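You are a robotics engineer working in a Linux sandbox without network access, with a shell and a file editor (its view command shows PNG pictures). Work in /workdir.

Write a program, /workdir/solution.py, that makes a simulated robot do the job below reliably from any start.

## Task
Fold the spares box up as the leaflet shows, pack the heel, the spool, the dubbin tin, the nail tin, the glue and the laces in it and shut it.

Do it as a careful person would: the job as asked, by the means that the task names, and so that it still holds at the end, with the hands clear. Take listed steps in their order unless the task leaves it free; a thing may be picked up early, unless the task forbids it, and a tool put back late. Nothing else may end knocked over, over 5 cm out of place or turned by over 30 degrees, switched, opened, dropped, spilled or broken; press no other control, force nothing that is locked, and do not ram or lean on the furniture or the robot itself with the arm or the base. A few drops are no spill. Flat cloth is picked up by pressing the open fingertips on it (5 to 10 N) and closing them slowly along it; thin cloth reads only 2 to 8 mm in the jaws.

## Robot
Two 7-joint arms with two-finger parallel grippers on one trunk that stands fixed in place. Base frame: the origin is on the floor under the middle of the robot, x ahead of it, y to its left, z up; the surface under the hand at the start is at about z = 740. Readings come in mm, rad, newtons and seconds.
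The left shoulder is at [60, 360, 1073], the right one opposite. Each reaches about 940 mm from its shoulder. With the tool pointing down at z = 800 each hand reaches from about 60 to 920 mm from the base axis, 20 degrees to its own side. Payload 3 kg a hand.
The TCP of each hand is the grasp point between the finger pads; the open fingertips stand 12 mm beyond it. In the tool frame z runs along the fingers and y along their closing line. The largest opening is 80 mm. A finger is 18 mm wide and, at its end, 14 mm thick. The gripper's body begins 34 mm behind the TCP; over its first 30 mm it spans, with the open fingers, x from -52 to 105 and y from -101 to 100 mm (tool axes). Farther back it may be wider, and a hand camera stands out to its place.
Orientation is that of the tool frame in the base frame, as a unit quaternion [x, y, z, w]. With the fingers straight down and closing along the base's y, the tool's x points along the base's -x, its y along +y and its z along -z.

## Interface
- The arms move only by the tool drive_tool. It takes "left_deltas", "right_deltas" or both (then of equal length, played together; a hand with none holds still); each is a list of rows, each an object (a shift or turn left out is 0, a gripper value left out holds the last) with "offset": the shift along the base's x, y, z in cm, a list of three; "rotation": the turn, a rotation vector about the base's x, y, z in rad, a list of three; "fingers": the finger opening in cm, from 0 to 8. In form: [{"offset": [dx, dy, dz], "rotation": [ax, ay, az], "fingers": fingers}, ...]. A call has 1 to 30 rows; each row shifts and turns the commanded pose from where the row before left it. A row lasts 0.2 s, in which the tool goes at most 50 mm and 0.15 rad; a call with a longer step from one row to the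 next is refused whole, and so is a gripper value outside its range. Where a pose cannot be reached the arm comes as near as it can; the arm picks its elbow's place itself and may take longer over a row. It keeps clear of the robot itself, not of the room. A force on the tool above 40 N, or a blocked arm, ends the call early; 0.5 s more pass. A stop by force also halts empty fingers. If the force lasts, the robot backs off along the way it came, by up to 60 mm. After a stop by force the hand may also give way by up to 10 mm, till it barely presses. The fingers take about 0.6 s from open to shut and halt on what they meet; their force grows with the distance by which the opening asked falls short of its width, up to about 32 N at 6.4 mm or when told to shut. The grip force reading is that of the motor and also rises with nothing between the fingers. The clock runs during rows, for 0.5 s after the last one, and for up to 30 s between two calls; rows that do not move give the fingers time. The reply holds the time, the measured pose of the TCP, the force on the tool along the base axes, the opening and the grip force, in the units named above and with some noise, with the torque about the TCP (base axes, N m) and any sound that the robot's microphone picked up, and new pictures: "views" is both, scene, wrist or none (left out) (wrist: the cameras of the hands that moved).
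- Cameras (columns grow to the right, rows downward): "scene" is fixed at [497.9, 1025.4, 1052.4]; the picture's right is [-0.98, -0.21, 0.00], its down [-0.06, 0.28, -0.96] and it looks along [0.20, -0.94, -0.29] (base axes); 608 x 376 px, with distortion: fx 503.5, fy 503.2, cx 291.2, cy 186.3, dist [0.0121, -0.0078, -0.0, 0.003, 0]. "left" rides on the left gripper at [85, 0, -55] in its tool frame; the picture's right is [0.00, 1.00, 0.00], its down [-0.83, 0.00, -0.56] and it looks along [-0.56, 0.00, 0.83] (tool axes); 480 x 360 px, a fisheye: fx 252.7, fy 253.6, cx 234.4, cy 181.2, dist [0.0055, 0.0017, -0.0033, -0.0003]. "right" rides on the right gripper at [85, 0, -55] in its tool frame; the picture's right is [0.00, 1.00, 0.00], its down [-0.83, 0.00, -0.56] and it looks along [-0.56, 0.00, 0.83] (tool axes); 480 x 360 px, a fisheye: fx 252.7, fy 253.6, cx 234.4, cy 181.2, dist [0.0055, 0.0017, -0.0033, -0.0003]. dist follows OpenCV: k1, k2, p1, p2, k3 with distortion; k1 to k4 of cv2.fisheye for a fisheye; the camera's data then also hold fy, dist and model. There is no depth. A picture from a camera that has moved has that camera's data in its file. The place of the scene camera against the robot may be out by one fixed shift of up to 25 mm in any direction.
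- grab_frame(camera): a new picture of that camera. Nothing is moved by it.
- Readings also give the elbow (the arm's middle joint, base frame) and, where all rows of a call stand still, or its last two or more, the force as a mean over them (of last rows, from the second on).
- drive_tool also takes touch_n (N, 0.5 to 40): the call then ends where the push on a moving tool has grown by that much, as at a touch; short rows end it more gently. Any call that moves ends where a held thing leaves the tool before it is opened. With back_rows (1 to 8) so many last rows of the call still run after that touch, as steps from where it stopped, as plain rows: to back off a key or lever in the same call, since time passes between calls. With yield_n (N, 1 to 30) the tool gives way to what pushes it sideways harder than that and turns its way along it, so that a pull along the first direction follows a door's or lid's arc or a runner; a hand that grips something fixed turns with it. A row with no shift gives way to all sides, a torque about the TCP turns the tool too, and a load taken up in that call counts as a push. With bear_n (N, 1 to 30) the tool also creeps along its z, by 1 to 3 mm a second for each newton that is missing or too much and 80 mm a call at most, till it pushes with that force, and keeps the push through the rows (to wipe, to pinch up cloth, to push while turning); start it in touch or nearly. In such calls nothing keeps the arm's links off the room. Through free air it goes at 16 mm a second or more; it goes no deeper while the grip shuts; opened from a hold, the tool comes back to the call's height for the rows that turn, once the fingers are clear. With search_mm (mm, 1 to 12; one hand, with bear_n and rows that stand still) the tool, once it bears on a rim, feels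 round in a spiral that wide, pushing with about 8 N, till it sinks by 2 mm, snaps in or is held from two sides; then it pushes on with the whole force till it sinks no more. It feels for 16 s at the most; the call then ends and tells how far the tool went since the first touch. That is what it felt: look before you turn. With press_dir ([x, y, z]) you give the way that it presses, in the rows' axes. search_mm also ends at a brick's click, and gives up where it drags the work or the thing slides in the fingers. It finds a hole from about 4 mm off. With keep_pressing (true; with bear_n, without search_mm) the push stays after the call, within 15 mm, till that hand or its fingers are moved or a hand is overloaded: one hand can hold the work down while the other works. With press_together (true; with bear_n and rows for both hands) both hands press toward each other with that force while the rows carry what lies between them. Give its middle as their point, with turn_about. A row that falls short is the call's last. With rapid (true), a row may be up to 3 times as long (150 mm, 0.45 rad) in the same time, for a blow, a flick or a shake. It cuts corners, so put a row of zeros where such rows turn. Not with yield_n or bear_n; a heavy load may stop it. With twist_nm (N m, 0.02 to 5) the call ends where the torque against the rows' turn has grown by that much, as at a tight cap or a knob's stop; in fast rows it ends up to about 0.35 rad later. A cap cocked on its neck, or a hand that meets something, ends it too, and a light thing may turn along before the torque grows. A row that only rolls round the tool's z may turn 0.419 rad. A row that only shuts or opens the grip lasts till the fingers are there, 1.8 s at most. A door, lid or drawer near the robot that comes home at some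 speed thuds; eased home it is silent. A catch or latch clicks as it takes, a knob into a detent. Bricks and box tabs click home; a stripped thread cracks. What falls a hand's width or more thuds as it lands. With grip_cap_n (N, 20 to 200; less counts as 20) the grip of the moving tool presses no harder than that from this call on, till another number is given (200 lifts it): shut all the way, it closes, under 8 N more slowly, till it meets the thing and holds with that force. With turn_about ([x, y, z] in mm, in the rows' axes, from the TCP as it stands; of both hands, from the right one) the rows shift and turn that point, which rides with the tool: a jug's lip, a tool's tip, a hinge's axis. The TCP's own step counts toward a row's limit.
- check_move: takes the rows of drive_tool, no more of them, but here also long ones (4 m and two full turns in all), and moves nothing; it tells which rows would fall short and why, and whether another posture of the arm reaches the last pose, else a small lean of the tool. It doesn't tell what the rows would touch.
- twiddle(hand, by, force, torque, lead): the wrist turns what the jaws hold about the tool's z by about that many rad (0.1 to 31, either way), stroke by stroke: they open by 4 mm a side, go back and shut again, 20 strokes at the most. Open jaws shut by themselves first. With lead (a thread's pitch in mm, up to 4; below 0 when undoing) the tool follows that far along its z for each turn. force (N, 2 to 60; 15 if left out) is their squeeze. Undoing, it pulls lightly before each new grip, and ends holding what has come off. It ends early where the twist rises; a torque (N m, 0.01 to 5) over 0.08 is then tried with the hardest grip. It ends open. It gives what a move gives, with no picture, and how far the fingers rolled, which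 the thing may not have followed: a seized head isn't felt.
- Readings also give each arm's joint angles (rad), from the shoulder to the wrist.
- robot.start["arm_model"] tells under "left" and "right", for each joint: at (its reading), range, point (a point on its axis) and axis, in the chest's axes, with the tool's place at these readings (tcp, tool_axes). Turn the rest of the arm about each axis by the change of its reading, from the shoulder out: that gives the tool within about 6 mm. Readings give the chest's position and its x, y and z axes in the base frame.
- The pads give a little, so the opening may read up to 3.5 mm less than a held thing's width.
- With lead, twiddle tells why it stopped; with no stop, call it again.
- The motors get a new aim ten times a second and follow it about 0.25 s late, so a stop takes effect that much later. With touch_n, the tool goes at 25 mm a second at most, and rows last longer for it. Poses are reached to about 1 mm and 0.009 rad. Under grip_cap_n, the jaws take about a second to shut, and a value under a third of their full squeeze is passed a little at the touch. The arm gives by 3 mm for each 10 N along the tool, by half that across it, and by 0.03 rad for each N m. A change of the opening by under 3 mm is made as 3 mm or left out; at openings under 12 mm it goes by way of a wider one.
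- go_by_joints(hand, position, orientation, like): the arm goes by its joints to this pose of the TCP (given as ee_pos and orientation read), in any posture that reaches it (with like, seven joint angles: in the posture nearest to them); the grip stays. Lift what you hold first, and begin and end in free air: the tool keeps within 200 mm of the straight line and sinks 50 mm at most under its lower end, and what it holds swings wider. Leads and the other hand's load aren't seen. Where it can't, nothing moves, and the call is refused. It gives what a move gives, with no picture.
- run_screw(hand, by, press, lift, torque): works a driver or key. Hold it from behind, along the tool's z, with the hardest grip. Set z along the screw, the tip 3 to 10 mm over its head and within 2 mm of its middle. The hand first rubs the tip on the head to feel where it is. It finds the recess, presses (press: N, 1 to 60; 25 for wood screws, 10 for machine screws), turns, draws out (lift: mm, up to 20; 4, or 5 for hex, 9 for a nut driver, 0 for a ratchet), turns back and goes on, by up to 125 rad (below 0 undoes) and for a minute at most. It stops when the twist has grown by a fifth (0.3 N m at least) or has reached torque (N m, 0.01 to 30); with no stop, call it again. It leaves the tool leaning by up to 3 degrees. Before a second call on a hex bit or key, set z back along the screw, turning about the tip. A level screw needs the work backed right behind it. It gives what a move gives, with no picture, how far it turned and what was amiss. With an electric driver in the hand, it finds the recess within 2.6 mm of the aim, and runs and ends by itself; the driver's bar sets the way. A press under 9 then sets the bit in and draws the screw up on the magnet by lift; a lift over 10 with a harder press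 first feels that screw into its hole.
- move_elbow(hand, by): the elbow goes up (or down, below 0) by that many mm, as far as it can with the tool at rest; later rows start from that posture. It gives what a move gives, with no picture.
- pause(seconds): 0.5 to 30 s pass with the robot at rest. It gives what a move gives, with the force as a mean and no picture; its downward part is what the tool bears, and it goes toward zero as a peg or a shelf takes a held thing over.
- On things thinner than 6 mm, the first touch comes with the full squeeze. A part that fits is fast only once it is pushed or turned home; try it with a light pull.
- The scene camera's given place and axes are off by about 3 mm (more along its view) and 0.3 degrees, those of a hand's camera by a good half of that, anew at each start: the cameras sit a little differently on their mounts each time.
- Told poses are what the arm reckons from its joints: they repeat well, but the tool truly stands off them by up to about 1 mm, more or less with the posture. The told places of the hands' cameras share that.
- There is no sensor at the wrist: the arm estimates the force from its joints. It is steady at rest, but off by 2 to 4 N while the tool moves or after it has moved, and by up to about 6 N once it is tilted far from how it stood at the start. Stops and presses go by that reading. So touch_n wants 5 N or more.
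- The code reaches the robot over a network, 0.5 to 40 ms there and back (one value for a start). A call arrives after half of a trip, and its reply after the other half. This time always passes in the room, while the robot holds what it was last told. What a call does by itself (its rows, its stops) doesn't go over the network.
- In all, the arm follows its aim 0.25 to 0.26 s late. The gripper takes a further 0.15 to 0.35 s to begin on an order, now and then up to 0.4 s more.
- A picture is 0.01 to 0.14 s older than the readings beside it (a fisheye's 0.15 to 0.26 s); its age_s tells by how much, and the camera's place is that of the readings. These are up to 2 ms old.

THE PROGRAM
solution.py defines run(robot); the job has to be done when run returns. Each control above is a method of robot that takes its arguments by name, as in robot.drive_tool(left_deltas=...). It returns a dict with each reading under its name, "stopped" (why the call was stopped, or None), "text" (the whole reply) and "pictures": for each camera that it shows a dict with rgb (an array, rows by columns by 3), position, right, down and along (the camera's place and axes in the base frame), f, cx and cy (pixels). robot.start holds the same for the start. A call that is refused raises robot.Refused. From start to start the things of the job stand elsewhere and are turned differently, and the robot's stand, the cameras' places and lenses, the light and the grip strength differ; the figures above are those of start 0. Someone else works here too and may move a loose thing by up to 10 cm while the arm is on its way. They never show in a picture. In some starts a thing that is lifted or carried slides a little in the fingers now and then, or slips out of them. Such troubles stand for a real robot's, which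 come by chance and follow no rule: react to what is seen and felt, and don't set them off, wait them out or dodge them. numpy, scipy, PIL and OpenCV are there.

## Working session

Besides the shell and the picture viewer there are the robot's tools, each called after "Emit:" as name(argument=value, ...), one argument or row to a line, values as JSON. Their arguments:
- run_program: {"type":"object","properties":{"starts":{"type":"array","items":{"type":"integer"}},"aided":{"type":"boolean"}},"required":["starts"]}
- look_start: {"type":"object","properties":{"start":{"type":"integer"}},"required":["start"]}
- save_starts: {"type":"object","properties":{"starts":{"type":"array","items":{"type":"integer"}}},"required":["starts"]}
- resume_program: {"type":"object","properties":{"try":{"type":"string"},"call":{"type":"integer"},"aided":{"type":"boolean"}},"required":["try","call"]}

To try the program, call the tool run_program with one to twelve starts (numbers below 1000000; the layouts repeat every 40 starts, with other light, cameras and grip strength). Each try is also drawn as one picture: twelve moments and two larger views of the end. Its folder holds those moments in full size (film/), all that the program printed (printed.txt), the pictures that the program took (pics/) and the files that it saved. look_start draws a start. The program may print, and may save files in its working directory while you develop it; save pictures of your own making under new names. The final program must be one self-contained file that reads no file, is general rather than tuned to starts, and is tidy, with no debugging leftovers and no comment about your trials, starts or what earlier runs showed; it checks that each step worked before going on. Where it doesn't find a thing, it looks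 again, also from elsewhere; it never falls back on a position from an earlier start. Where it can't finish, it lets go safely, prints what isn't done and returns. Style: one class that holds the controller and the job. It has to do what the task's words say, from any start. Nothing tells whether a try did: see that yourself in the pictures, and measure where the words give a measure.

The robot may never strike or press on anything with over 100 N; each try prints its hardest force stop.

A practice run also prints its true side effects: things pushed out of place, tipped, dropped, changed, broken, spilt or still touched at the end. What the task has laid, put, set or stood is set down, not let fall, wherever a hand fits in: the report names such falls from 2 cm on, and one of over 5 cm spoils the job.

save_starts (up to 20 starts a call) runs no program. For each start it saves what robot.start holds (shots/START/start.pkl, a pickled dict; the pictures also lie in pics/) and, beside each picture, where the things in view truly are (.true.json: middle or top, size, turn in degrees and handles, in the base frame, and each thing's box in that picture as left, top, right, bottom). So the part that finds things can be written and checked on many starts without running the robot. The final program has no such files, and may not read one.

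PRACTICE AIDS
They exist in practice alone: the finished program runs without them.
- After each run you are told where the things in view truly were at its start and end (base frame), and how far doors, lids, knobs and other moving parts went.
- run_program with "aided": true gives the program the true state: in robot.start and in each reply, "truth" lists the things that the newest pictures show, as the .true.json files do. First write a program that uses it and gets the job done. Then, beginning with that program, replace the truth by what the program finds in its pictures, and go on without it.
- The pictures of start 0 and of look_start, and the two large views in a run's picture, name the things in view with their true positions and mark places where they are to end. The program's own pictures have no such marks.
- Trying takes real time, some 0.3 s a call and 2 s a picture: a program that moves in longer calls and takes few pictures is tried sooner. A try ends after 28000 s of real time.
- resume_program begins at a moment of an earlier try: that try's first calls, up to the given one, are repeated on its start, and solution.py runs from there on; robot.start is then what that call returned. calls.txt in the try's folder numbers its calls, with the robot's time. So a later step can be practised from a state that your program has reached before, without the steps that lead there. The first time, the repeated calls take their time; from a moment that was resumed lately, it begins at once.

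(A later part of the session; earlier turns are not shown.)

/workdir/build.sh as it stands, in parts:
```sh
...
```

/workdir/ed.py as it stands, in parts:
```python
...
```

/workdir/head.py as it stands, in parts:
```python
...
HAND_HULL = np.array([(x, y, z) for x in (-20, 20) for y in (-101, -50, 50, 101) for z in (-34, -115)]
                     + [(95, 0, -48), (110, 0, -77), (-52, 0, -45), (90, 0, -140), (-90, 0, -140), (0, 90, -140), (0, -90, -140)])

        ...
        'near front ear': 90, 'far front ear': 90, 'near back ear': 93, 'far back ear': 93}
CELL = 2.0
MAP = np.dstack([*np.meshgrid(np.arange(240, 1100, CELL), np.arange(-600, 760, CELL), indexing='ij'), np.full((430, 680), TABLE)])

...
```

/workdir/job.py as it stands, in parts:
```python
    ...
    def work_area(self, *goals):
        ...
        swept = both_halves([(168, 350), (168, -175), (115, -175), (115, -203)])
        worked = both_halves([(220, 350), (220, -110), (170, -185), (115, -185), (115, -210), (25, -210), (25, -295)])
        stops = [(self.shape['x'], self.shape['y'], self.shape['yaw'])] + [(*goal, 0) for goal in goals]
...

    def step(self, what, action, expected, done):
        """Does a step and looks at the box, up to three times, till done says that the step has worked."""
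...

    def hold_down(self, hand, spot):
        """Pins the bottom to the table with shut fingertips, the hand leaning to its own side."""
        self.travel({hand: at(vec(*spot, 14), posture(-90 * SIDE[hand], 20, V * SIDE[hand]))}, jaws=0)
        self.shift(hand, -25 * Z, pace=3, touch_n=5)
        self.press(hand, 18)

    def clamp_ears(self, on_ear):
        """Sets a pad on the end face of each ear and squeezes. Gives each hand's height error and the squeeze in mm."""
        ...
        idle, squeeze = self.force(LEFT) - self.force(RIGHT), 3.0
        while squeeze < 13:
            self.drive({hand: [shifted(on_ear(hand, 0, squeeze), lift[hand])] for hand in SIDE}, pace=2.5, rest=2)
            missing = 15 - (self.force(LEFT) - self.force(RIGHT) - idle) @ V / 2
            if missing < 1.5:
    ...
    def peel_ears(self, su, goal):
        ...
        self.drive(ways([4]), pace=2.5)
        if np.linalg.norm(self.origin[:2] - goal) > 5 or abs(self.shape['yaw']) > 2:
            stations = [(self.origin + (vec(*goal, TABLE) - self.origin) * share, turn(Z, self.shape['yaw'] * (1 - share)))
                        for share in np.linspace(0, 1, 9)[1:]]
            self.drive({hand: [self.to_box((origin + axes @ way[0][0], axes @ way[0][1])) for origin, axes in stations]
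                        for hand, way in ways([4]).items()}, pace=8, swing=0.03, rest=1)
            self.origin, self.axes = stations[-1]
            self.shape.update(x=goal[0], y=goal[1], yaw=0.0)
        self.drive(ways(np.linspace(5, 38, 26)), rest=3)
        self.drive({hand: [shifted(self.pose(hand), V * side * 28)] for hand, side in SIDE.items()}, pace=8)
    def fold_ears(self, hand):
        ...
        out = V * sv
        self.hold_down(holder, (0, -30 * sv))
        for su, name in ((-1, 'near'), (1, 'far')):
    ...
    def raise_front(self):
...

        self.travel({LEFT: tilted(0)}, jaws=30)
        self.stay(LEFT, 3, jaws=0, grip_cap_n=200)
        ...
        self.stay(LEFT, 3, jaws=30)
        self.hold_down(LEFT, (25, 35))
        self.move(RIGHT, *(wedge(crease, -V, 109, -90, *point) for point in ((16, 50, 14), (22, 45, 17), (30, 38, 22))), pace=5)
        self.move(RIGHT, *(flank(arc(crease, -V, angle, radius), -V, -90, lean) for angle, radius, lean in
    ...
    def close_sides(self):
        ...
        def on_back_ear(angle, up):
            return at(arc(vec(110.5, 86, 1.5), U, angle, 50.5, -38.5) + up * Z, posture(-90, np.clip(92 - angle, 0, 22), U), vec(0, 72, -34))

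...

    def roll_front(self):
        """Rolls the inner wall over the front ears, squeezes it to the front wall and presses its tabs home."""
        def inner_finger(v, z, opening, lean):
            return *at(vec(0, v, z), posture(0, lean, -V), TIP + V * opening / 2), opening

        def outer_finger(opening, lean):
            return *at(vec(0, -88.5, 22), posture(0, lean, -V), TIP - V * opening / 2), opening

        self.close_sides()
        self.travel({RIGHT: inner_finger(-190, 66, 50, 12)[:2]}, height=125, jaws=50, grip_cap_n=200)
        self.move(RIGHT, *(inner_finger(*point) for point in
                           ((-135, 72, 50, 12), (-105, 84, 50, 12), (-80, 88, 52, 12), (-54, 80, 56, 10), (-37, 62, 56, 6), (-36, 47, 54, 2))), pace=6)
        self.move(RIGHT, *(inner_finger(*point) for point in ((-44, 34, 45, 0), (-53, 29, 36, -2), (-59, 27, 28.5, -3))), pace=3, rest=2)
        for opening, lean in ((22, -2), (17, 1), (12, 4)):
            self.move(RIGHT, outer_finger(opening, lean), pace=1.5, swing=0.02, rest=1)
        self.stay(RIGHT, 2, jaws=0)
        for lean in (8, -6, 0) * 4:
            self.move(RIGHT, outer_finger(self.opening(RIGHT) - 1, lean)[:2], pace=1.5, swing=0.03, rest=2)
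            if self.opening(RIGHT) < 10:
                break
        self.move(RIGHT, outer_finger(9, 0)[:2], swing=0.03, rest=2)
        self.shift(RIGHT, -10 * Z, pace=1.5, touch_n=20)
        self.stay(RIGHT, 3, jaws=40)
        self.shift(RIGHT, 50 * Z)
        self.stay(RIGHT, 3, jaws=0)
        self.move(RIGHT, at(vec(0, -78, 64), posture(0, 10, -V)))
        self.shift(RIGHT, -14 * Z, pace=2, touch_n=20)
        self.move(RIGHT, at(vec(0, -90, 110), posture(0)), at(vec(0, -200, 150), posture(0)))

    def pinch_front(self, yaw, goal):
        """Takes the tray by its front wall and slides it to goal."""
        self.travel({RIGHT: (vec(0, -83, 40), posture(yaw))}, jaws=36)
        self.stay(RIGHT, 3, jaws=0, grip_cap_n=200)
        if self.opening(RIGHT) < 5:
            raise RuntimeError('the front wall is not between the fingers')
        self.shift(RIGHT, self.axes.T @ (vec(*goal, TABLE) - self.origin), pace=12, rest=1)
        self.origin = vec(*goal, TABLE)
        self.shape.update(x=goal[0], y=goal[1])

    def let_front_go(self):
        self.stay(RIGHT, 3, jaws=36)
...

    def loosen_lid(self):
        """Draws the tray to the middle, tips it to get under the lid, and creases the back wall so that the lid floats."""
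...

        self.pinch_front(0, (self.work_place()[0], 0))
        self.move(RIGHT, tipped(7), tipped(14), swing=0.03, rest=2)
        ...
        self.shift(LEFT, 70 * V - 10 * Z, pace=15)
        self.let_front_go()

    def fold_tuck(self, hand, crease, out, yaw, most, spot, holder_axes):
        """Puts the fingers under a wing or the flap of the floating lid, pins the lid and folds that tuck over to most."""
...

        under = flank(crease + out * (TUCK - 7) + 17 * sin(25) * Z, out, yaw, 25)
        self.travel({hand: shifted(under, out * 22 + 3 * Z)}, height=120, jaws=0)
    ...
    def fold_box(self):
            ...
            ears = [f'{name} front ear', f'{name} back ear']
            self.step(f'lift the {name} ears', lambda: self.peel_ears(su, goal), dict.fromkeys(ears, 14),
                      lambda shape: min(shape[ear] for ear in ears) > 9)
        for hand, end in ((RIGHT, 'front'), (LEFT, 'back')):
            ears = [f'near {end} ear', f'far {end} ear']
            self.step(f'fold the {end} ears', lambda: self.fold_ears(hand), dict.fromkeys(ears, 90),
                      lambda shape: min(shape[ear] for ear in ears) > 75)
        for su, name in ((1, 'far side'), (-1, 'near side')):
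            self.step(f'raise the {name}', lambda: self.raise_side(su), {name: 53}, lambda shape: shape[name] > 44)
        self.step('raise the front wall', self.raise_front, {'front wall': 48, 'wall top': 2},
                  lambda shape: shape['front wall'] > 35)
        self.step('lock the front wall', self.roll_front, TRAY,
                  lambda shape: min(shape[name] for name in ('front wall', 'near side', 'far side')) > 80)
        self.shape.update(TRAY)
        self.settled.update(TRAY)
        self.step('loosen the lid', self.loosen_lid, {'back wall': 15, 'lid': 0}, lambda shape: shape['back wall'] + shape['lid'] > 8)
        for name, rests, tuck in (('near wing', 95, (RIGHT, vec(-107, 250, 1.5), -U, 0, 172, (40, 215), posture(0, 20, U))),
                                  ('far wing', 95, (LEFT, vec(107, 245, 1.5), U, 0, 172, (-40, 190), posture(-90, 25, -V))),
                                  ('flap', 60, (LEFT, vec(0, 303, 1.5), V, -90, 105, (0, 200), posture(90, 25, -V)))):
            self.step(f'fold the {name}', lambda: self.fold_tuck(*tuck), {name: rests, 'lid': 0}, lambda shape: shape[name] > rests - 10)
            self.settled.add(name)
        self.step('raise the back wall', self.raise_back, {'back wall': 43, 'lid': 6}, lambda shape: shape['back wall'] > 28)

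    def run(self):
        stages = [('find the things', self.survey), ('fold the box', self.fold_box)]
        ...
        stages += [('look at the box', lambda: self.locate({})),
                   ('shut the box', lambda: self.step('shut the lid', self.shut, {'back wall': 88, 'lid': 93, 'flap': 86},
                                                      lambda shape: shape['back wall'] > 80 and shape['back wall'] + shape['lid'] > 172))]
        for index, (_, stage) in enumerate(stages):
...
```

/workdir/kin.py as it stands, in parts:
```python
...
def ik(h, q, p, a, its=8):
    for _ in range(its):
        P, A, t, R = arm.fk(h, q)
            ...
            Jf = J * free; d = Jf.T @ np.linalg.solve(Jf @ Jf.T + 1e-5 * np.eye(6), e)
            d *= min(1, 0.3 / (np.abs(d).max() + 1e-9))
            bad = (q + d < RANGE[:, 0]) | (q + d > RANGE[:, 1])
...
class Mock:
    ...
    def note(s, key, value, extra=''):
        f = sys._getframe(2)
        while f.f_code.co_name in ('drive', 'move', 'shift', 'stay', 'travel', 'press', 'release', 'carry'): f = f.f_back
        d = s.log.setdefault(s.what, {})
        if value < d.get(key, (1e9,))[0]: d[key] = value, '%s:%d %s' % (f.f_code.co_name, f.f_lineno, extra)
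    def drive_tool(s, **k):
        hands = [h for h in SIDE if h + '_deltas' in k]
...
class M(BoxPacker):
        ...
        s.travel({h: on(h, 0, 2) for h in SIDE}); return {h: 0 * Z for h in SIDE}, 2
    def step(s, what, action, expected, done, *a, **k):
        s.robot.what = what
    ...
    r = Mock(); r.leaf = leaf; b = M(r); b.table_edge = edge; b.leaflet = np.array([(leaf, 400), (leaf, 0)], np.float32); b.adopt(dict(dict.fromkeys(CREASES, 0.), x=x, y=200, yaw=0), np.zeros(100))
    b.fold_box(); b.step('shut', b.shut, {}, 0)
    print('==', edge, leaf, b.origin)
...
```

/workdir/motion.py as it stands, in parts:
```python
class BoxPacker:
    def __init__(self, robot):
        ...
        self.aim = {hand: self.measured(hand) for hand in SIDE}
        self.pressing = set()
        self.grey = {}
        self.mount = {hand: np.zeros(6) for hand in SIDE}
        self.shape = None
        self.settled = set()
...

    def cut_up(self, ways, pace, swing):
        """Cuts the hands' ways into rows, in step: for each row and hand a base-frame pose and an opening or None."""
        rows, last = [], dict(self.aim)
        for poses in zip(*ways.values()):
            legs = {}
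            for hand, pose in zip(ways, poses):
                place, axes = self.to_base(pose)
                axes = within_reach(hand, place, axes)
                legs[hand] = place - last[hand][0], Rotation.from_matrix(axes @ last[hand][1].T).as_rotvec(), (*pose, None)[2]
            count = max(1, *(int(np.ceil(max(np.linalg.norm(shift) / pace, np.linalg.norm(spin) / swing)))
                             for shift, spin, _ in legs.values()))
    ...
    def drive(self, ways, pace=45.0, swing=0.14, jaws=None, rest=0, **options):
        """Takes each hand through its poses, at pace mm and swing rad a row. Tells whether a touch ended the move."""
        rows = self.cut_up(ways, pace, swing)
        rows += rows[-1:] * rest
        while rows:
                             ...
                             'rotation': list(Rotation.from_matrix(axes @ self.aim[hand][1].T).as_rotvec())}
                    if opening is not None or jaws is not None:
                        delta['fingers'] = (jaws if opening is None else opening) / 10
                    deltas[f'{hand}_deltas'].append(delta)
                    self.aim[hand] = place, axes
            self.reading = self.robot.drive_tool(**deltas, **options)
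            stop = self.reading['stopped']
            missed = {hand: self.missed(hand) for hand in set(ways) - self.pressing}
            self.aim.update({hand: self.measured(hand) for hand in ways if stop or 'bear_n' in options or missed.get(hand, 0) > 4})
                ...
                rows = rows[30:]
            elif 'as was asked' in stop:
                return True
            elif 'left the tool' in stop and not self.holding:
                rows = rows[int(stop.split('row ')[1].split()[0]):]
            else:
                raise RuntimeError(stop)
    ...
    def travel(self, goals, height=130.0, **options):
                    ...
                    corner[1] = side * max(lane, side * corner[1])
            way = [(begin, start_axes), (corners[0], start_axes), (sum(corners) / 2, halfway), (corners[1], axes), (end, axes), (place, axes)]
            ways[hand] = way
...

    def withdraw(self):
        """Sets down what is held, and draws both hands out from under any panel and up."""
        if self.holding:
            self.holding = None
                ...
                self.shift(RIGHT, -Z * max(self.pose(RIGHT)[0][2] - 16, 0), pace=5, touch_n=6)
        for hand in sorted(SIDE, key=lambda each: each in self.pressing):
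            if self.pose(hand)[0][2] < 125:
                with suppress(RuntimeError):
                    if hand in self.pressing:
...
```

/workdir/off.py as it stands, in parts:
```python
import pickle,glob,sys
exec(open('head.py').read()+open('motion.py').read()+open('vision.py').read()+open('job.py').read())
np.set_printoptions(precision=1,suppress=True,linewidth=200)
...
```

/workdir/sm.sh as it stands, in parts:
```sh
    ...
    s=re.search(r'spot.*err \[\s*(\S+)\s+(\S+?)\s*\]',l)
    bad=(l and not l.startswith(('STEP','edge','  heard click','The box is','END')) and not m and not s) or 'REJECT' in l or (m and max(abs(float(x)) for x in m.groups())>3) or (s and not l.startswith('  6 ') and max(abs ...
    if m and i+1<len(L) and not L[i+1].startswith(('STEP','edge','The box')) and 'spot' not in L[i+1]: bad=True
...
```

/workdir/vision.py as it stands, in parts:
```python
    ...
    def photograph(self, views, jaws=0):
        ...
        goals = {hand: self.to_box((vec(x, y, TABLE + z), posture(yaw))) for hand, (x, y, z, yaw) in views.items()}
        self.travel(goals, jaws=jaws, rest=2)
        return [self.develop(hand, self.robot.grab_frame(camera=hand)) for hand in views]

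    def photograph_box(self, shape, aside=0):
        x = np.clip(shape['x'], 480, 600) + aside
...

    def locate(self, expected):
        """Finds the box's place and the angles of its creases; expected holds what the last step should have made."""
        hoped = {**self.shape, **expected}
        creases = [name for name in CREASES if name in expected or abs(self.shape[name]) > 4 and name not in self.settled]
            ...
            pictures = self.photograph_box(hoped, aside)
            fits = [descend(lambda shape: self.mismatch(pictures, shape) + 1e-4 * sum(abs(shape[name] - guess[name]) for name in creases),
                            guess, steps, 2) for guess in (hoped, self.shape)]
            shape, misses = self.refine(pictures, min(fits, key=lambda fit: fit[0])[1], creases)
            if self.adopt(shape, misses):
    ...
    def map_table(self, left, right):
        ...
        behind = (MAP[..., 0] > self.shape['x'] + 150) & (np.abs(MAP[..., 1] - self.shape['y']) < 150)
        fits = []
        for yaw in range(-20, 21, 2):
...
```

```bash
cd /workdir && cat > e1.py <<'E'
from ed import sub
sub('motion.py',
("        self.pressing = set()\n        self.grey", "        self.pressing = set()\n        self.pinches = {}\n        self.clicked = False\n        self.grey"),
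('''    def cut_up(self, ways, pace, swing):
        """Cuts the hands' ways into rows, in step: for each row and hand a base-frame pose and an opening or None."""
        rows, last = [], dict(self.aim)
        for poses in zip(*ways.values()):
            legs = {}
            for hand, pose in zip(ways, poses):
                place, axes = self.to_base(pose)
                axes = within_reach(hand, place, axes)
                legs[hand] = place - last[hand][0], Rotation.from_matrix(axes @ last[hand][1].T).as_rotvec(), (*pose, None)[2]
''','''    def cut_up(self, stations, pace, swing):
        """Cuts the way through stations into rows. Either gives each hand a base-frame place, axes and an opening or None."""
        rows, last = [], dict(self.aim)
        for station in stations:
            legs = {hand: (place - last[hand][0], Rotation.from_matrix(within_reach(hand, place, axes) @ last[hand][1].T).as_rotvec(), jaws)
                    for hand, (place, axes, jaws) in station.items()}
'''),
('''        rows = self.cut_up(ways, pace, swing)
''','''        stations = [{hand: (*self.to_base(pose), (*pose, jaws)[2]) for hand, pose in zip(ways, poses)} for poses in zip(*ways.values())]
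        rows = self.cut_up(stations, pace, swing)
'''),
('''                    if opening is not None or jaws is not None:
                        delta['fingers'] = (jaws if opening is None else opening) / 10
''','''                    if opening is not None:
                        delta['fingers'] = opening / 10
'''),
('''            stop = self.reading['stopped']
''','''            self.clicked |= 'click' in (self.reading.get('heard') or '')
            stop = self.reading['stopped']
'''),
('''            elif 'as was asked' in stop:
                return True
            elif 'left the tool' in stop and not self.holding:
                rows = rows[int(stop.split('row ')[1].split()[0]):]
''','''            elif 'touch_n' in options and 'the force on the tool' in stop:
                return True
            elif 'left the tool' in stop and not self.holding and not set(self.pinches) & set(ways):
                rows = self.cut_up(rows[int(stop.split('row ')[1].split()[0]):], pace, swing)
'''),
("way = [(begin, start_axes), (corners[0]", "way = [(begin, start_axes, None), (corners[0]"),
('''    def withdraw(self):
        """Sets down what is held, and draws both hands out from under any panel and up."""
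''','''    def pinch(self, hand, pose):
        """Grips an upright panel from above, and notes where so that it can be put back."""
        self.travel({hand: pose}, jaws=34)
        self.stay(hand, 3, jaws=0, grip_cap_n=200)
        self.pinches[hand] = pose
        if self.opening(hand) < 1.5:
            raise RuntimeError('the card is not between the fingers')

    def let_go(self, hand):
        self.stay(hand, 3, jaws=34)
        del self.pinches[hand]
        self.shift(hand, 85 * Z)

    def untwist(self, hand):
        """Brings an elbow that has crept round back over its arm, the hand staying where it is."""
        angles = self.reading[f'{hand}_joint angles']
        if abs(angles[2]) > 0.45:
            like = [angles[0] + angles[2], 0, 0, angles[3], 0, angles[5], angles[6]]
            with suppress(self.robot.Refused):
                self.reading = self.robot.go_by_joints(hand=hand, position=self.reading[f'{hand}_ee_pos'],
                                                       orientation=self.reading[f'{hand}_orientation'], like=like)
                self.aim[hand] = self.measured(hand)

    def withdraw(self):
        """Sets down what is held, and draws both hands out from under any panel and up."""
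'''),
('''        for hand in sorted(SIDE, key=lambda each: each in self.pressing):
            if self.pose(hand)[0][2] < 125:
''','''        for hand in sorted(SIDE, key=lambda each: each in self.pressing or each in self.pinches):
            if hand in self.pinches:
                with suppress(RuntimeError):
                    self.move(hand, self.pinches[hand], pace=6, swing=0.03)
                with suppress(RuntimeError):
                    self.let_go(hand)
            if self.pose(hand)[0][2] < 125:
'''),
)
sub('vision.py',
('''        self.travel(goals, jaws=jaws, rest=2)
''','''        self.travel(goals, jaws=jaws, rest=2)
        for hand in views:
            self.untwist(hand)
'''),
('''    def locate(self, expected):
        """Finds the box's place and the angles of its creases; expected holds what the last step should have made."""
''','''    def locate(self, expected, *others):
        """Finds the box's place and its creases' angles. The last step should have made expected, or else one of others."""
'''),
('''            fits = [descend(lambda shape: self.mismatch(pictures, shape) + 1e-4 * sum(abs(shape[name] - guess[name]) for name in creases),
                            guess, steps, 2) for guess in (hoped, self.shape)]
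''','''            fits = []
            for guess in (hoped, self.shape, *({**self.shape, **other} for other in others)):
                def cost(shape):
                    return self.mismatch(pictures, shape) + 1e-4 * sum(abs(shape[name] - guess[name]) for name in creases)
                fits.append(descend(cost, descend(cost, guess, {'x': 16, 'y': 16, 'yaw': 6}, 1)[1], steps, 2))
'''))
sub('head.py',
("CELL = 2.0\n", "SPRUNG = {'front wall': 47, 'wall top': 45, 'inner wall': 54, 'near side': 58, 'far side': 58}\nCELL = 2.0\n"))
s=open('job.py').read()
def between(a,b,new):
    global s
    i=s.index(a); j=s.index(b,i); s=s[:i]+new+s[j:]
between("    def step(self","    def hold_down",'''    def step(self, what, action, done, *outcomes):
        """Does a step and looks at the box, again and again, till done says that the step has worked."""
        for _ in range(5):
            try:
                action()
            except RuntimeError as trouble:
                print(f'While trying to {what}: {trouble}')
                self.withdraw()
            self.locate(*outcomes)
            if done(self.shape):
                return
        raise RuntimeError(f"couldn't {what}")

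''')
between("        self.travel({LEFT: tilted(0)}, jaws=30)","        self.hold_down(LEFT, (25, 35))\n        self.move(RIGHT, *(wedge",'''        self.pinch(LEFT, tilted(0))
        self.move(LEFT, *map(tilted, (7, 14, 21)), pace=8)
        self.travel({RIGHT: flank(vec(0, -208, 34), -V, -90, 50)}, jaws=0)
        self.shift(RIGHT, -14 * Z, pace=4, touch_n=6)
        self.shift(RIGHT, 26 * V, pace=8)
        self.move(LEFT, *map(tilted, (14, 7, 2)), pace=6)
        self.let_go(LEFT)
''')
between("    def roll_front(self)","    def loosen_lid",'''    def roll_front(self):
        """Rolls the inner wall over the front ears, with one finger on it and the other behind the front wall."""
        def inner_finger(v, z, opening, lean):
            return *at(vec(0, v, z), posture(0, lean, -V), TIP + V * opening / 2), opening

        if self.shape['inner wall'] < 25:
            way = [(-190, 66, 50, 12), (-135, 72, 50, 12), (-105, 84, 50, 12), (-80, 88, 52, 12), (-54, 80, 56, 12), (-37, 62, 56, 10)]
        else:
            way = [(-80, 84, 80, 35), (-24, 84, 80, 35), (-30, 74, 68, 31), (-37, 62, 57, 25)]
        self.travel({RIGHT: inner_finger(*way[0])[:2]}, height=125, jaws=way[0][2], grip_cap_n=200)
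        self.move(RIGHT, *(inner_finger(*point) for point in way[1:] + [(-36, 47, 54, 5)]), pace=6)
        self.move(RIGHT, *(inner_finger(*point) for point in ((-44, 34, 45, 0), (-53, 29, 36, -2), (-59, 27, 28.5, -3))), pace=3, rest=2)

    def squeeze_front(self):
        """Squeezes the inner wall to the front wall, rocking the jaws till its tabs are over their slots."""
        def outer_finger(opening, lean):
            return *at(vec(0, -88.5, 22), posture(0, lean, -V), TIP - V * opening / 2), opening

        for opening, lean in ((22, -2), (17, 1), (12, 4)):
            self.move(RIGHT, outer_finger(opening, lean), pace=1.5, swing=0.02, rest=1)
        self.stay(RIGHT, 2, jaws=0)
        for lean in (8, -6, 0) * 4:
            self.move(RIGHT, outer_finger(self.opening(RIGHT) - 1, lean)[:2], pace=1.5, swing=0.03, rest=2)
            if self.opening(RIGHT) < 10:
                break
        self.move(RIGHT, outer_finger(9, 0)[:2], swing=0.03, rest=2)
        self.shift(RIGHT, -10 * Z, pace=1.5, touch_n=20)

    def lock_front(self):
        """Closes the sides, rolls the front over their ears and presses its tabs home with the palm till they click."""
        self.close_sides()
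        self.roll_front()
        self.clicked = False
        for push in (26, 30, 33):
            self.squeeze_front()
            self.stay(RIGHT, 3, jaws=22)
            self.move(RIGHT, (vec(0, -83, 28), posture(0)), pace=3)
            self.shift(RIGHT, -20 * Z, pace=1.5, touch_n=push)
            if self.clicked:
                break
        self.stay(RIGHT, 2, jaws=40)
        self.move(RIGHT, at(vec(0, -85, 75), posture(0)), at(vec(0, -200, 150), posture(0)))

    def drag_tray(self, yaw, goal):
        """Takes the tray by its front wall and slides it to goal."""
        self.pinch(RIGHT, (vec(0, -83, 40), posture(yaw)))
        self.shift(RIGHT, self.axes.T @ (vec(*goal, TABLE) - self.origin), pace=12, rest=1)
        self.origin = vec(*goal, TABLE)
        self.shape.update(x=goal[0], y=goal[1])

''')
s=s.replace("self.pinch_front(","self.drag_tray(").replace("self.let_front_go()","self.let_go(RIGHT)")
between("            self.step(f'lift the {name} ears'","    def run(self)",'''            self.step(f'lift the {name} ears', lambda: self.peel_ears(su, goal),
                      lambda shape: min(shape[ear] for ear in ears) > 9, dict.fromkeys(ears, 14))
        for hand, end in ((RIGHT, 'front'), (LEFT, 'back')):
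            ears = [f'near {end} ear', f'far {end} ear']
            self.step(f'fold the {end} ears', lambda: self.fold_ears(hand),
                      lambda shape: min(shape[ear] for ear in ears) > 75, dict.fromkeys(ears, 90), {ears[0]: 90})
        for su, name in ((1, 'far side'), (-1, 'near side')):
            self.step(f'raise the {name}', lambda: self.raise_side(su), lambda shape: shape[name] > 44, {name: 53})
        self.step('raise the front wall', self.raise_front, lambda shape: shape['front wall'] > 35, {'front wall': 48, 'wall top': 2})
        self.step('lock the front wall', self.lock_front,
                  lambda shape: min(shape[name] for name in ('front wall', 'near side', 'far side')) > 80, TRAY, SPRUNG)
        self.shape.update(TRAY)
        self.settled.update(TRAY)
        self.step('loosen the lid', self.loosen_lid, lambda shape: shape['back wall'] + shape['lid'] > 8, {'back wall': 15, 'lid': 0})
        for name, rests, tuck in (('near wing', 95, (RIGHT, vec(-107, 250, 1.5), -U, 0, 172, (40, 215), posture(0, 20, U))),
                                  ('far wing', 95, (LEFT, vec(107, 245, 1.5), U, 0, 172, (-40, 190), posture(-90, 25, -V))),
                                  ('flap', 60, (LEFT, vec(0, 303, 1.5), V, -90, 105, (0, 200), posture(90, 25, -V)))):
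            self.step(f'fold the {name}', lambda: self.fold_tuck(*tuck), lambda shape: shape[name] > rests - 10, {name: rests, 'lid': 0})
            self.settled.add(name)
        self.step('raise the back wall', self.raise_back, lambda shape: shape['back wall'] > 28, {'back wall': 43, 'lid': 6})

''')
open('job.py','w').write(s)
sub('job.py',
('''self.step('shut the lid', self.shut, {'back wall': 88, 'lid': 93, 'flap': 86},
                                                      lambda shape: shape['back wall'] > 80 and shape['back wall'] + shape['lid'] > 172))]''',
'''self.step('shut the lid', self.shut, lambda shape: shape['back wall'] > 80 and shape['back wall'] + shape['lid'] > 172,
                                                      {'back wall': 88, 'lid': 93, 'flap': 86}))]'''),
("(115, -210), (25, -210), (25, -295)])", "(115, -210), (35, -210), (35, -297)])"),
("self.hold_down(holder, (0, -30 * sv))", "self.hold_down(holder, (0, -42 * sv))"),
("self.shift(hand, -25 * Z, pace=3, touch_n=5)\n        self.press(hand, 18)", "self.shift(hand, -25 * Z, pace=2, touch_n=5)\n        self.press(hand, 18)"),
("self.travel({hand: at(vec(*spot, 14), posture", "self.travel({hand: at(vec(*spot, 12), posture"),
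("posture(-90, np.clip(92 - angle, 0, 22), U), vec(0, 72, -34))", "turn(U, -8) @ posture(-90, np.clip(92 - angle, 0, 22), U), vec(-6, 72, -34))"),
)
E
python3 e1.py && python3 - <<'E'
from ed import sub
sub('kin.py',("    def step(s, what, action, expected, done, *a, **k):","    def step(s, what, action, done, expected, *a):"),("b.step('shut', b.shut, {}, 0)","b.step('shut', b.shut, 0, {})"),
("            d *= min(1,","            if PULL and _ == 0 and its: n = PULL * (REST[h] - q) * (it == 0); d = d + n - Jf.T @ np.linalg.solve(Jf @ Jf.T + 1e-5 * np.eye(6), Jf @ n)\n            d *= min(1,"),
("    for _ in range(its):","    for it in range(its):"),
("def ik(","PULL = 0.01; REST = {h: np.array([0, 0, 0, 2.2, 0, 0.9, 0]) for h in SIDE}\ndef ik("))
E
python3 kin.py "[(448,844,654),(252,676,475),(300,756,494),(498,950,683)]" . | cut -c1-170
```

```text
== 448 844 [583.   0. 740.]
   look                   limit 2 photograph:556 right q7 | clear 9 photograph:556 fore-j7
   lift the near ears     clear 0 peel_ears:938 hand-hand
   lift the far ears      clear 0 peel_ears:938 hand-hand
   raise the near side    clear 10 raise_side:977 w6-bulge
   lock the front wall    clear 11 roll_front:1032 j7-hand
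   fold the near wing     clear 11 fold_tuck:1104 fore-j7
   fold the far wing      leaf 18 fold_tuck:1098 left | clear 3 fold_tuck:1104 hand-hand
== 252 676 [436.   0. 740.]
   look                   limit 0 photograph:556 left q4 | wristx 215 photograph:556 right
   lift the near ears     limit 0 peel_ears:939 left q4 | wristx 211 peel_ears:934 left | clear -3 peel_ears:938 hand-hand
   lift the far ears      clear 0 peel_ears:938 hand-hand
   fold the front ears    leaf 30 fold_ears:954 right | wristx 215 fold_ears:955 right | clear -8 fold_ears:956 w6-w6
   fold the back ears     limit 0 fold_ears:954 left q4 | leaf 30 fold_ears:954 left | wristx 218 fold_ears:957 left
   raise the far side     leaf -7 raise_side:976 left
   raise the near side    limit 5 raise_side:973 right q4 | wristx 176 raise_side:973 right | clear 15 raise_side:977 w6-bulge
   raise the front wall   clear 1 raise_front:998 w6-cam
   lock the front wall    clear 11 roll_front:1032 j7-hand
   fold the near wing     limit 4 fold_tuck:1098 right q7 | wristx 183 fold_tuck:1098 right | clear 6 fold_tuck:1104 w6-w6
   fold the far wing      leaf -26 fold_tuck:1098 left | clear 3 fold_tuck:1104 hand-hand
== 300 756 [516.   0. 740.]
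   look                   limit 0 photograph:556 right q7
   lift the near ears     limit 0 clamp_ears:64 left q4 | clear 0 peel_ears:938 hand-hand
   lift the far ears      clear 0 peel_ears:938 hand-hand
   fold the front ears    leaf 30 fold_ears:954 right
   fold the back ears     limit 10 fold_ears:954 left q4 | leaf 30 fold_ears:954 left | clear 20 fold_ears:956 w6-w6
   raise the far side     leaf -7 raise_side:976 left
   raise the near side    wristx 237 raise_side:976 right | clear 18 raise_side:977 fore-bulge
   lock the front wall    clear 11 roll_front:1032 j7-hand
   fold the near wing     limit 9 fold_tuck:1098 right q7 | clear -2 fold_tuck:1104 w6-w6
   fold the far wing      limit 7 fold_tuck:1100 right q7 | leaf -26 fold_tuck:1098 left | clear 3 fold_tuck:1104 hand-hand
== 498 950 [633.   0. 740.]
   look                   limit 2 photograph:556 right q7 | clear 9 photograph:556 fore-j7
   lift the near ears     clear 0 peel_ears:938 hand-hand
   lift the far ears      clear 0 peel_ears:938 hand-hand
   raise the near side    clear 10 raise_side:977 w6-bulge
   lock the front wall    clear 11 roll_front:1032 j7-hand
   fold the near wing     clear 11 fold_tuck:1104 fore-j7
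   fold the far wing      clear 3 fold_tuck:1104 hand-hand
```

```bash
cd /workdir && ./build.sh >/dev/null; for n in 956 977 998 1104; do sed -n ${n}p solution.py | cut -c1-140; done
```

```text
            self.move(hand, *ways(np.linspace(89, 165, 8)), pace=10, rest=20 if sv > 0 else 2)
        self.move(hand, *map(under, (18, 25, 30, 40, 50, 60, 70, 78, 85, 92, 96)), pace=6, rest=10)
        self.move(RIGHT, *(flank(arc(crease, -V, angle, radius), -V, -90, lean) for angle, radius, lean in
        self.move(hand, *ways(np.linspace(78, most, 8)[1:]), pace=9, rest=22)
```

```bash
cd /workdir && cat > e2.py <<'E'
from ed import sub
sub('head.py',("(90, 0, -140), (-90, 0, -140), (0, 90, -140), (0, -90, -140)])","(50, 0, -140), (-50, 0, -140), (0, 90, -140), (0, -50, -140)])"))
sub('job.py',
('''        if np.linalg.norm(self.origin[:2] - goal) > 5 or abs(self.shape['yaw']) > 2:
            stations = [(self.origin + (vec(*goal, TABLE) - self.origin) * share, turn(Z, self.shape['yaw'] * (1 - share)))
                        for share in np.linspace(0, 1, 9)[1:]]
            self.drive({hand: [self.to_box((origin + axes @ way[0][0], axes @ way[0][1])) for origin, axes in stations]
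                        for hand, way in ways([4]).items()}, pace=8, swing=0.03, rest=1)
            self.origin, self.axes = stations[-1]
            self.shape.update(x=goal[0], y=goal[1], yaw=0.0)
''','''        self.slide({hand: way[0] for hand, way in ways([4]).items()}, goal)
'''),
('''    def clamp_ears(self''','''    def slide(self, grips, goal):
        """Takes the box to goal and squares it up, the hands holding it in the poses given."""
        if np.linalg.norm(self.origin[:2] - goal) > 5 or abs(self.shape['yaw']) > 2:
            stations = [(self.origin + (vec(*goal, TABLE) - self.origin) * share, turn(Z, self.shape['yaw'] * (1 - share)))
                        for share in np.linspace(0, 1, 9)[1:]]
            self.drive({hand: [self.to_box((origin + axes @ place, axes @ tool)) for origin, axes in stations]
                        for hand, (place, tool) in grips.items()}, pace=8, swing=0.03, rest=1)
            self.origin, self.axes = stations[-1]
            self.shape.update(x=goal[0], y=goal[1], yaw=0.0)

    def clamp_ears(self'''),
("missing = 15 -","missing = 18 -"),("while squeeze < 13:","while squeeze < 14:"),
('''        self.pinch(LEFT, tilted(0))
''','''        self.pinch(LEFT, tilted(0))
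        self.slide(self.pinches, self.work_place())
'''),
('''        self.shift(RIGHT, self.axes.T @ (vec(*goal, TABLE) - self.origin), pace=12, rest=1)
        self.origin = vec(*goal, TABLE)
        self.shape.update(x=goal[0], y=goal[1])
''','''        self.slide(self.pinches, goal)
'''),
("    def loosen_lid(self):","    def loosen_lid(self, x):"),
("self.drag_tray(0, (self.work_place()[0], 0))","self.drag_tray(0, (x, 0))"),
("    def fold_tuck(self, hand, crease","    def fold_tuck(self, x, hand, crease"),
('''        under = flank(crease + out * (TUCK - 7)''','''        if np.linalg.norm(self.origin[:2] - (x, 0)) > 18:
            self.drag_tray(0, (x, 0))
            self.let_go(RIGHT)
        under = flank(crease + out * (TUCK - 7)'''),
('''        self.step('loosen the lid', self.loosen_lid, lambda''','''        far = min(x, self.leaflet[:, 0].min() - 265)
        near = min(max(far, 505), self.leaflet[:, 0].min() - 195)
        self.step('loosen the lid', lambda: self.loosen_lid(near), lambda'''),
("(RIGHT, vec(-107, 250, 1.5), -U, 0, 172, (40, 215)","(near, RIGHT, vec(-107, 250, 1.5), -U, 0, 172, (58, 215)"),
("(LEFT, vec(107, 245, 1.5), U, 0, 172, (-40, 190)","(far, LEFT, vec(107, 245, 1.5), U, 0, 172, (-58, 190)"),
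("(LEFT, vec(0, 303, 1.5), V,","(far, LEFT, vec(0, 303, 1.5), V,"),
)
sub('dbg.py',("    def drive_tool(s, **k):","    def go_by_joints(s, **k):\n        s.n += 1; r = s.r.go_by_joints(**k); TR.write('%d %.0f untwist:0 %s %s\\n' % (s.n, r['time_s'], k['hand'], r['stopped'] or '')); JT.write('%d %s\\n' % (s.n, clear(s.M, r))); return r\n    def drive_tool(s, **k):"),
("'release', 'carry')","'release', 'carry', 'slide')"))
sub('sm.sh',("'  heard click',","'  heard click',"))
E
python3 e2.py; python3 kin.py "[(448,844,654),(252,676,475),(300,756,494)]" . | cut -c1-170; ./build.sh dbg.py
```

```text
== 448 844 [583.   0. 740.]
   look                   limit 2 photograph:556 right q7 | clear 8 photograph:556 fore-j7
   lift the near ears     clear 0 peel_ears:942 hand-hand
   lift the far ears      clear 0 peel_ears:942 hand-hand
   raise the near side    clear 10 raise_side:981 w6-bulge
   lock the front wall    clear 11 roll_front:1037 j7-hand
   fold the near wing     clear 17 fold_tuck:1110 fore-j7
   fold the far wing      clear 21 fold_tuck:1110 hand-hand
== 252 676 [411.   0. 740.]
   look                   limit 0 photograph:556 left q4 | wristx 231 photograph:556 right
   lift the near ears     limit 0 peel_ears:943 left q4 | wristx 211 slide:903 left | clear -3 peel_ears:942 hand-hand
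   lift the far ears      clear 0 peel_ears:942 hand-hand
   fold the front ears    leaf 30 fold_ears:958 right | wristx 215 fold_ears:959 right | clear -8 fold_ears:960 w6-w6
   fold the back ears     limit 0 fold_ears:958 left q4 | leaf 30 fold_ears:958 left | wristx 218 fold_ears:961 left
   raise the far side     leaf 19 raise_side:980 left
   raise the near side    limit 5 raise_side:977 right q4 | wristx 176 raise_side:977 right | clear 15 raise_side:981 w6-bulge
   raise the front wall   clear 1 raise_front:1003 w6-cam
   lock the front wall    clear 11 roll_front:1037 j7-hand
   fold the near wing     limit 4 fold_tuck:1104 right q7 | wristx 240 fold_tuck:1104 right | clear 9 fold_tuck:1110 w6-w6
   fold the far wing      clear 21 fold_tuck:1110 hand-hand
== 300 756 [505.   0. 740.]
   look                   limit 3 photograph:556 right q7
   lift the near ears     limit 0 clamp_ears:64 left q4 | clear 0 peel_ears:942 hand-hand
   lift the far ears      clear 0 peel_ears:942 hand-hand
   fold the front ears    leaf 30 fold_ears:958 right
   fold the back ears     limit 10 fold_ears:958 left q4 | leaf 30 fold_ears:958 left | clear 20 fold_ears:960 w6-w6
   raise the far side     leaf 19 raise_side:980 left
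   raise the near side    wristx 237 raise_side:980 right | clear 18 raise_side:981 fore-bulge
   lock the front wall    clear 11 roll_front:1037 j7-hand
   fold the near wing     limit 6 fold_tuck:1104 right q7 | clear 12 fold_tuck:1110 w6-w6
   fold the far wing      limit 9 fold_tuck:1106 right q7 | leaf 24 fold_tuck:1104 left | clear 21 fold_tuck:1110 hand-hand
1287 solution.py
```

```bash
cd /workdir && sed -i 's/vec(-6, 72, -34)/vec(-3, 72, -34)/' job.py && ./build.sh dbg.py
```

```text
1287 solution.py
```

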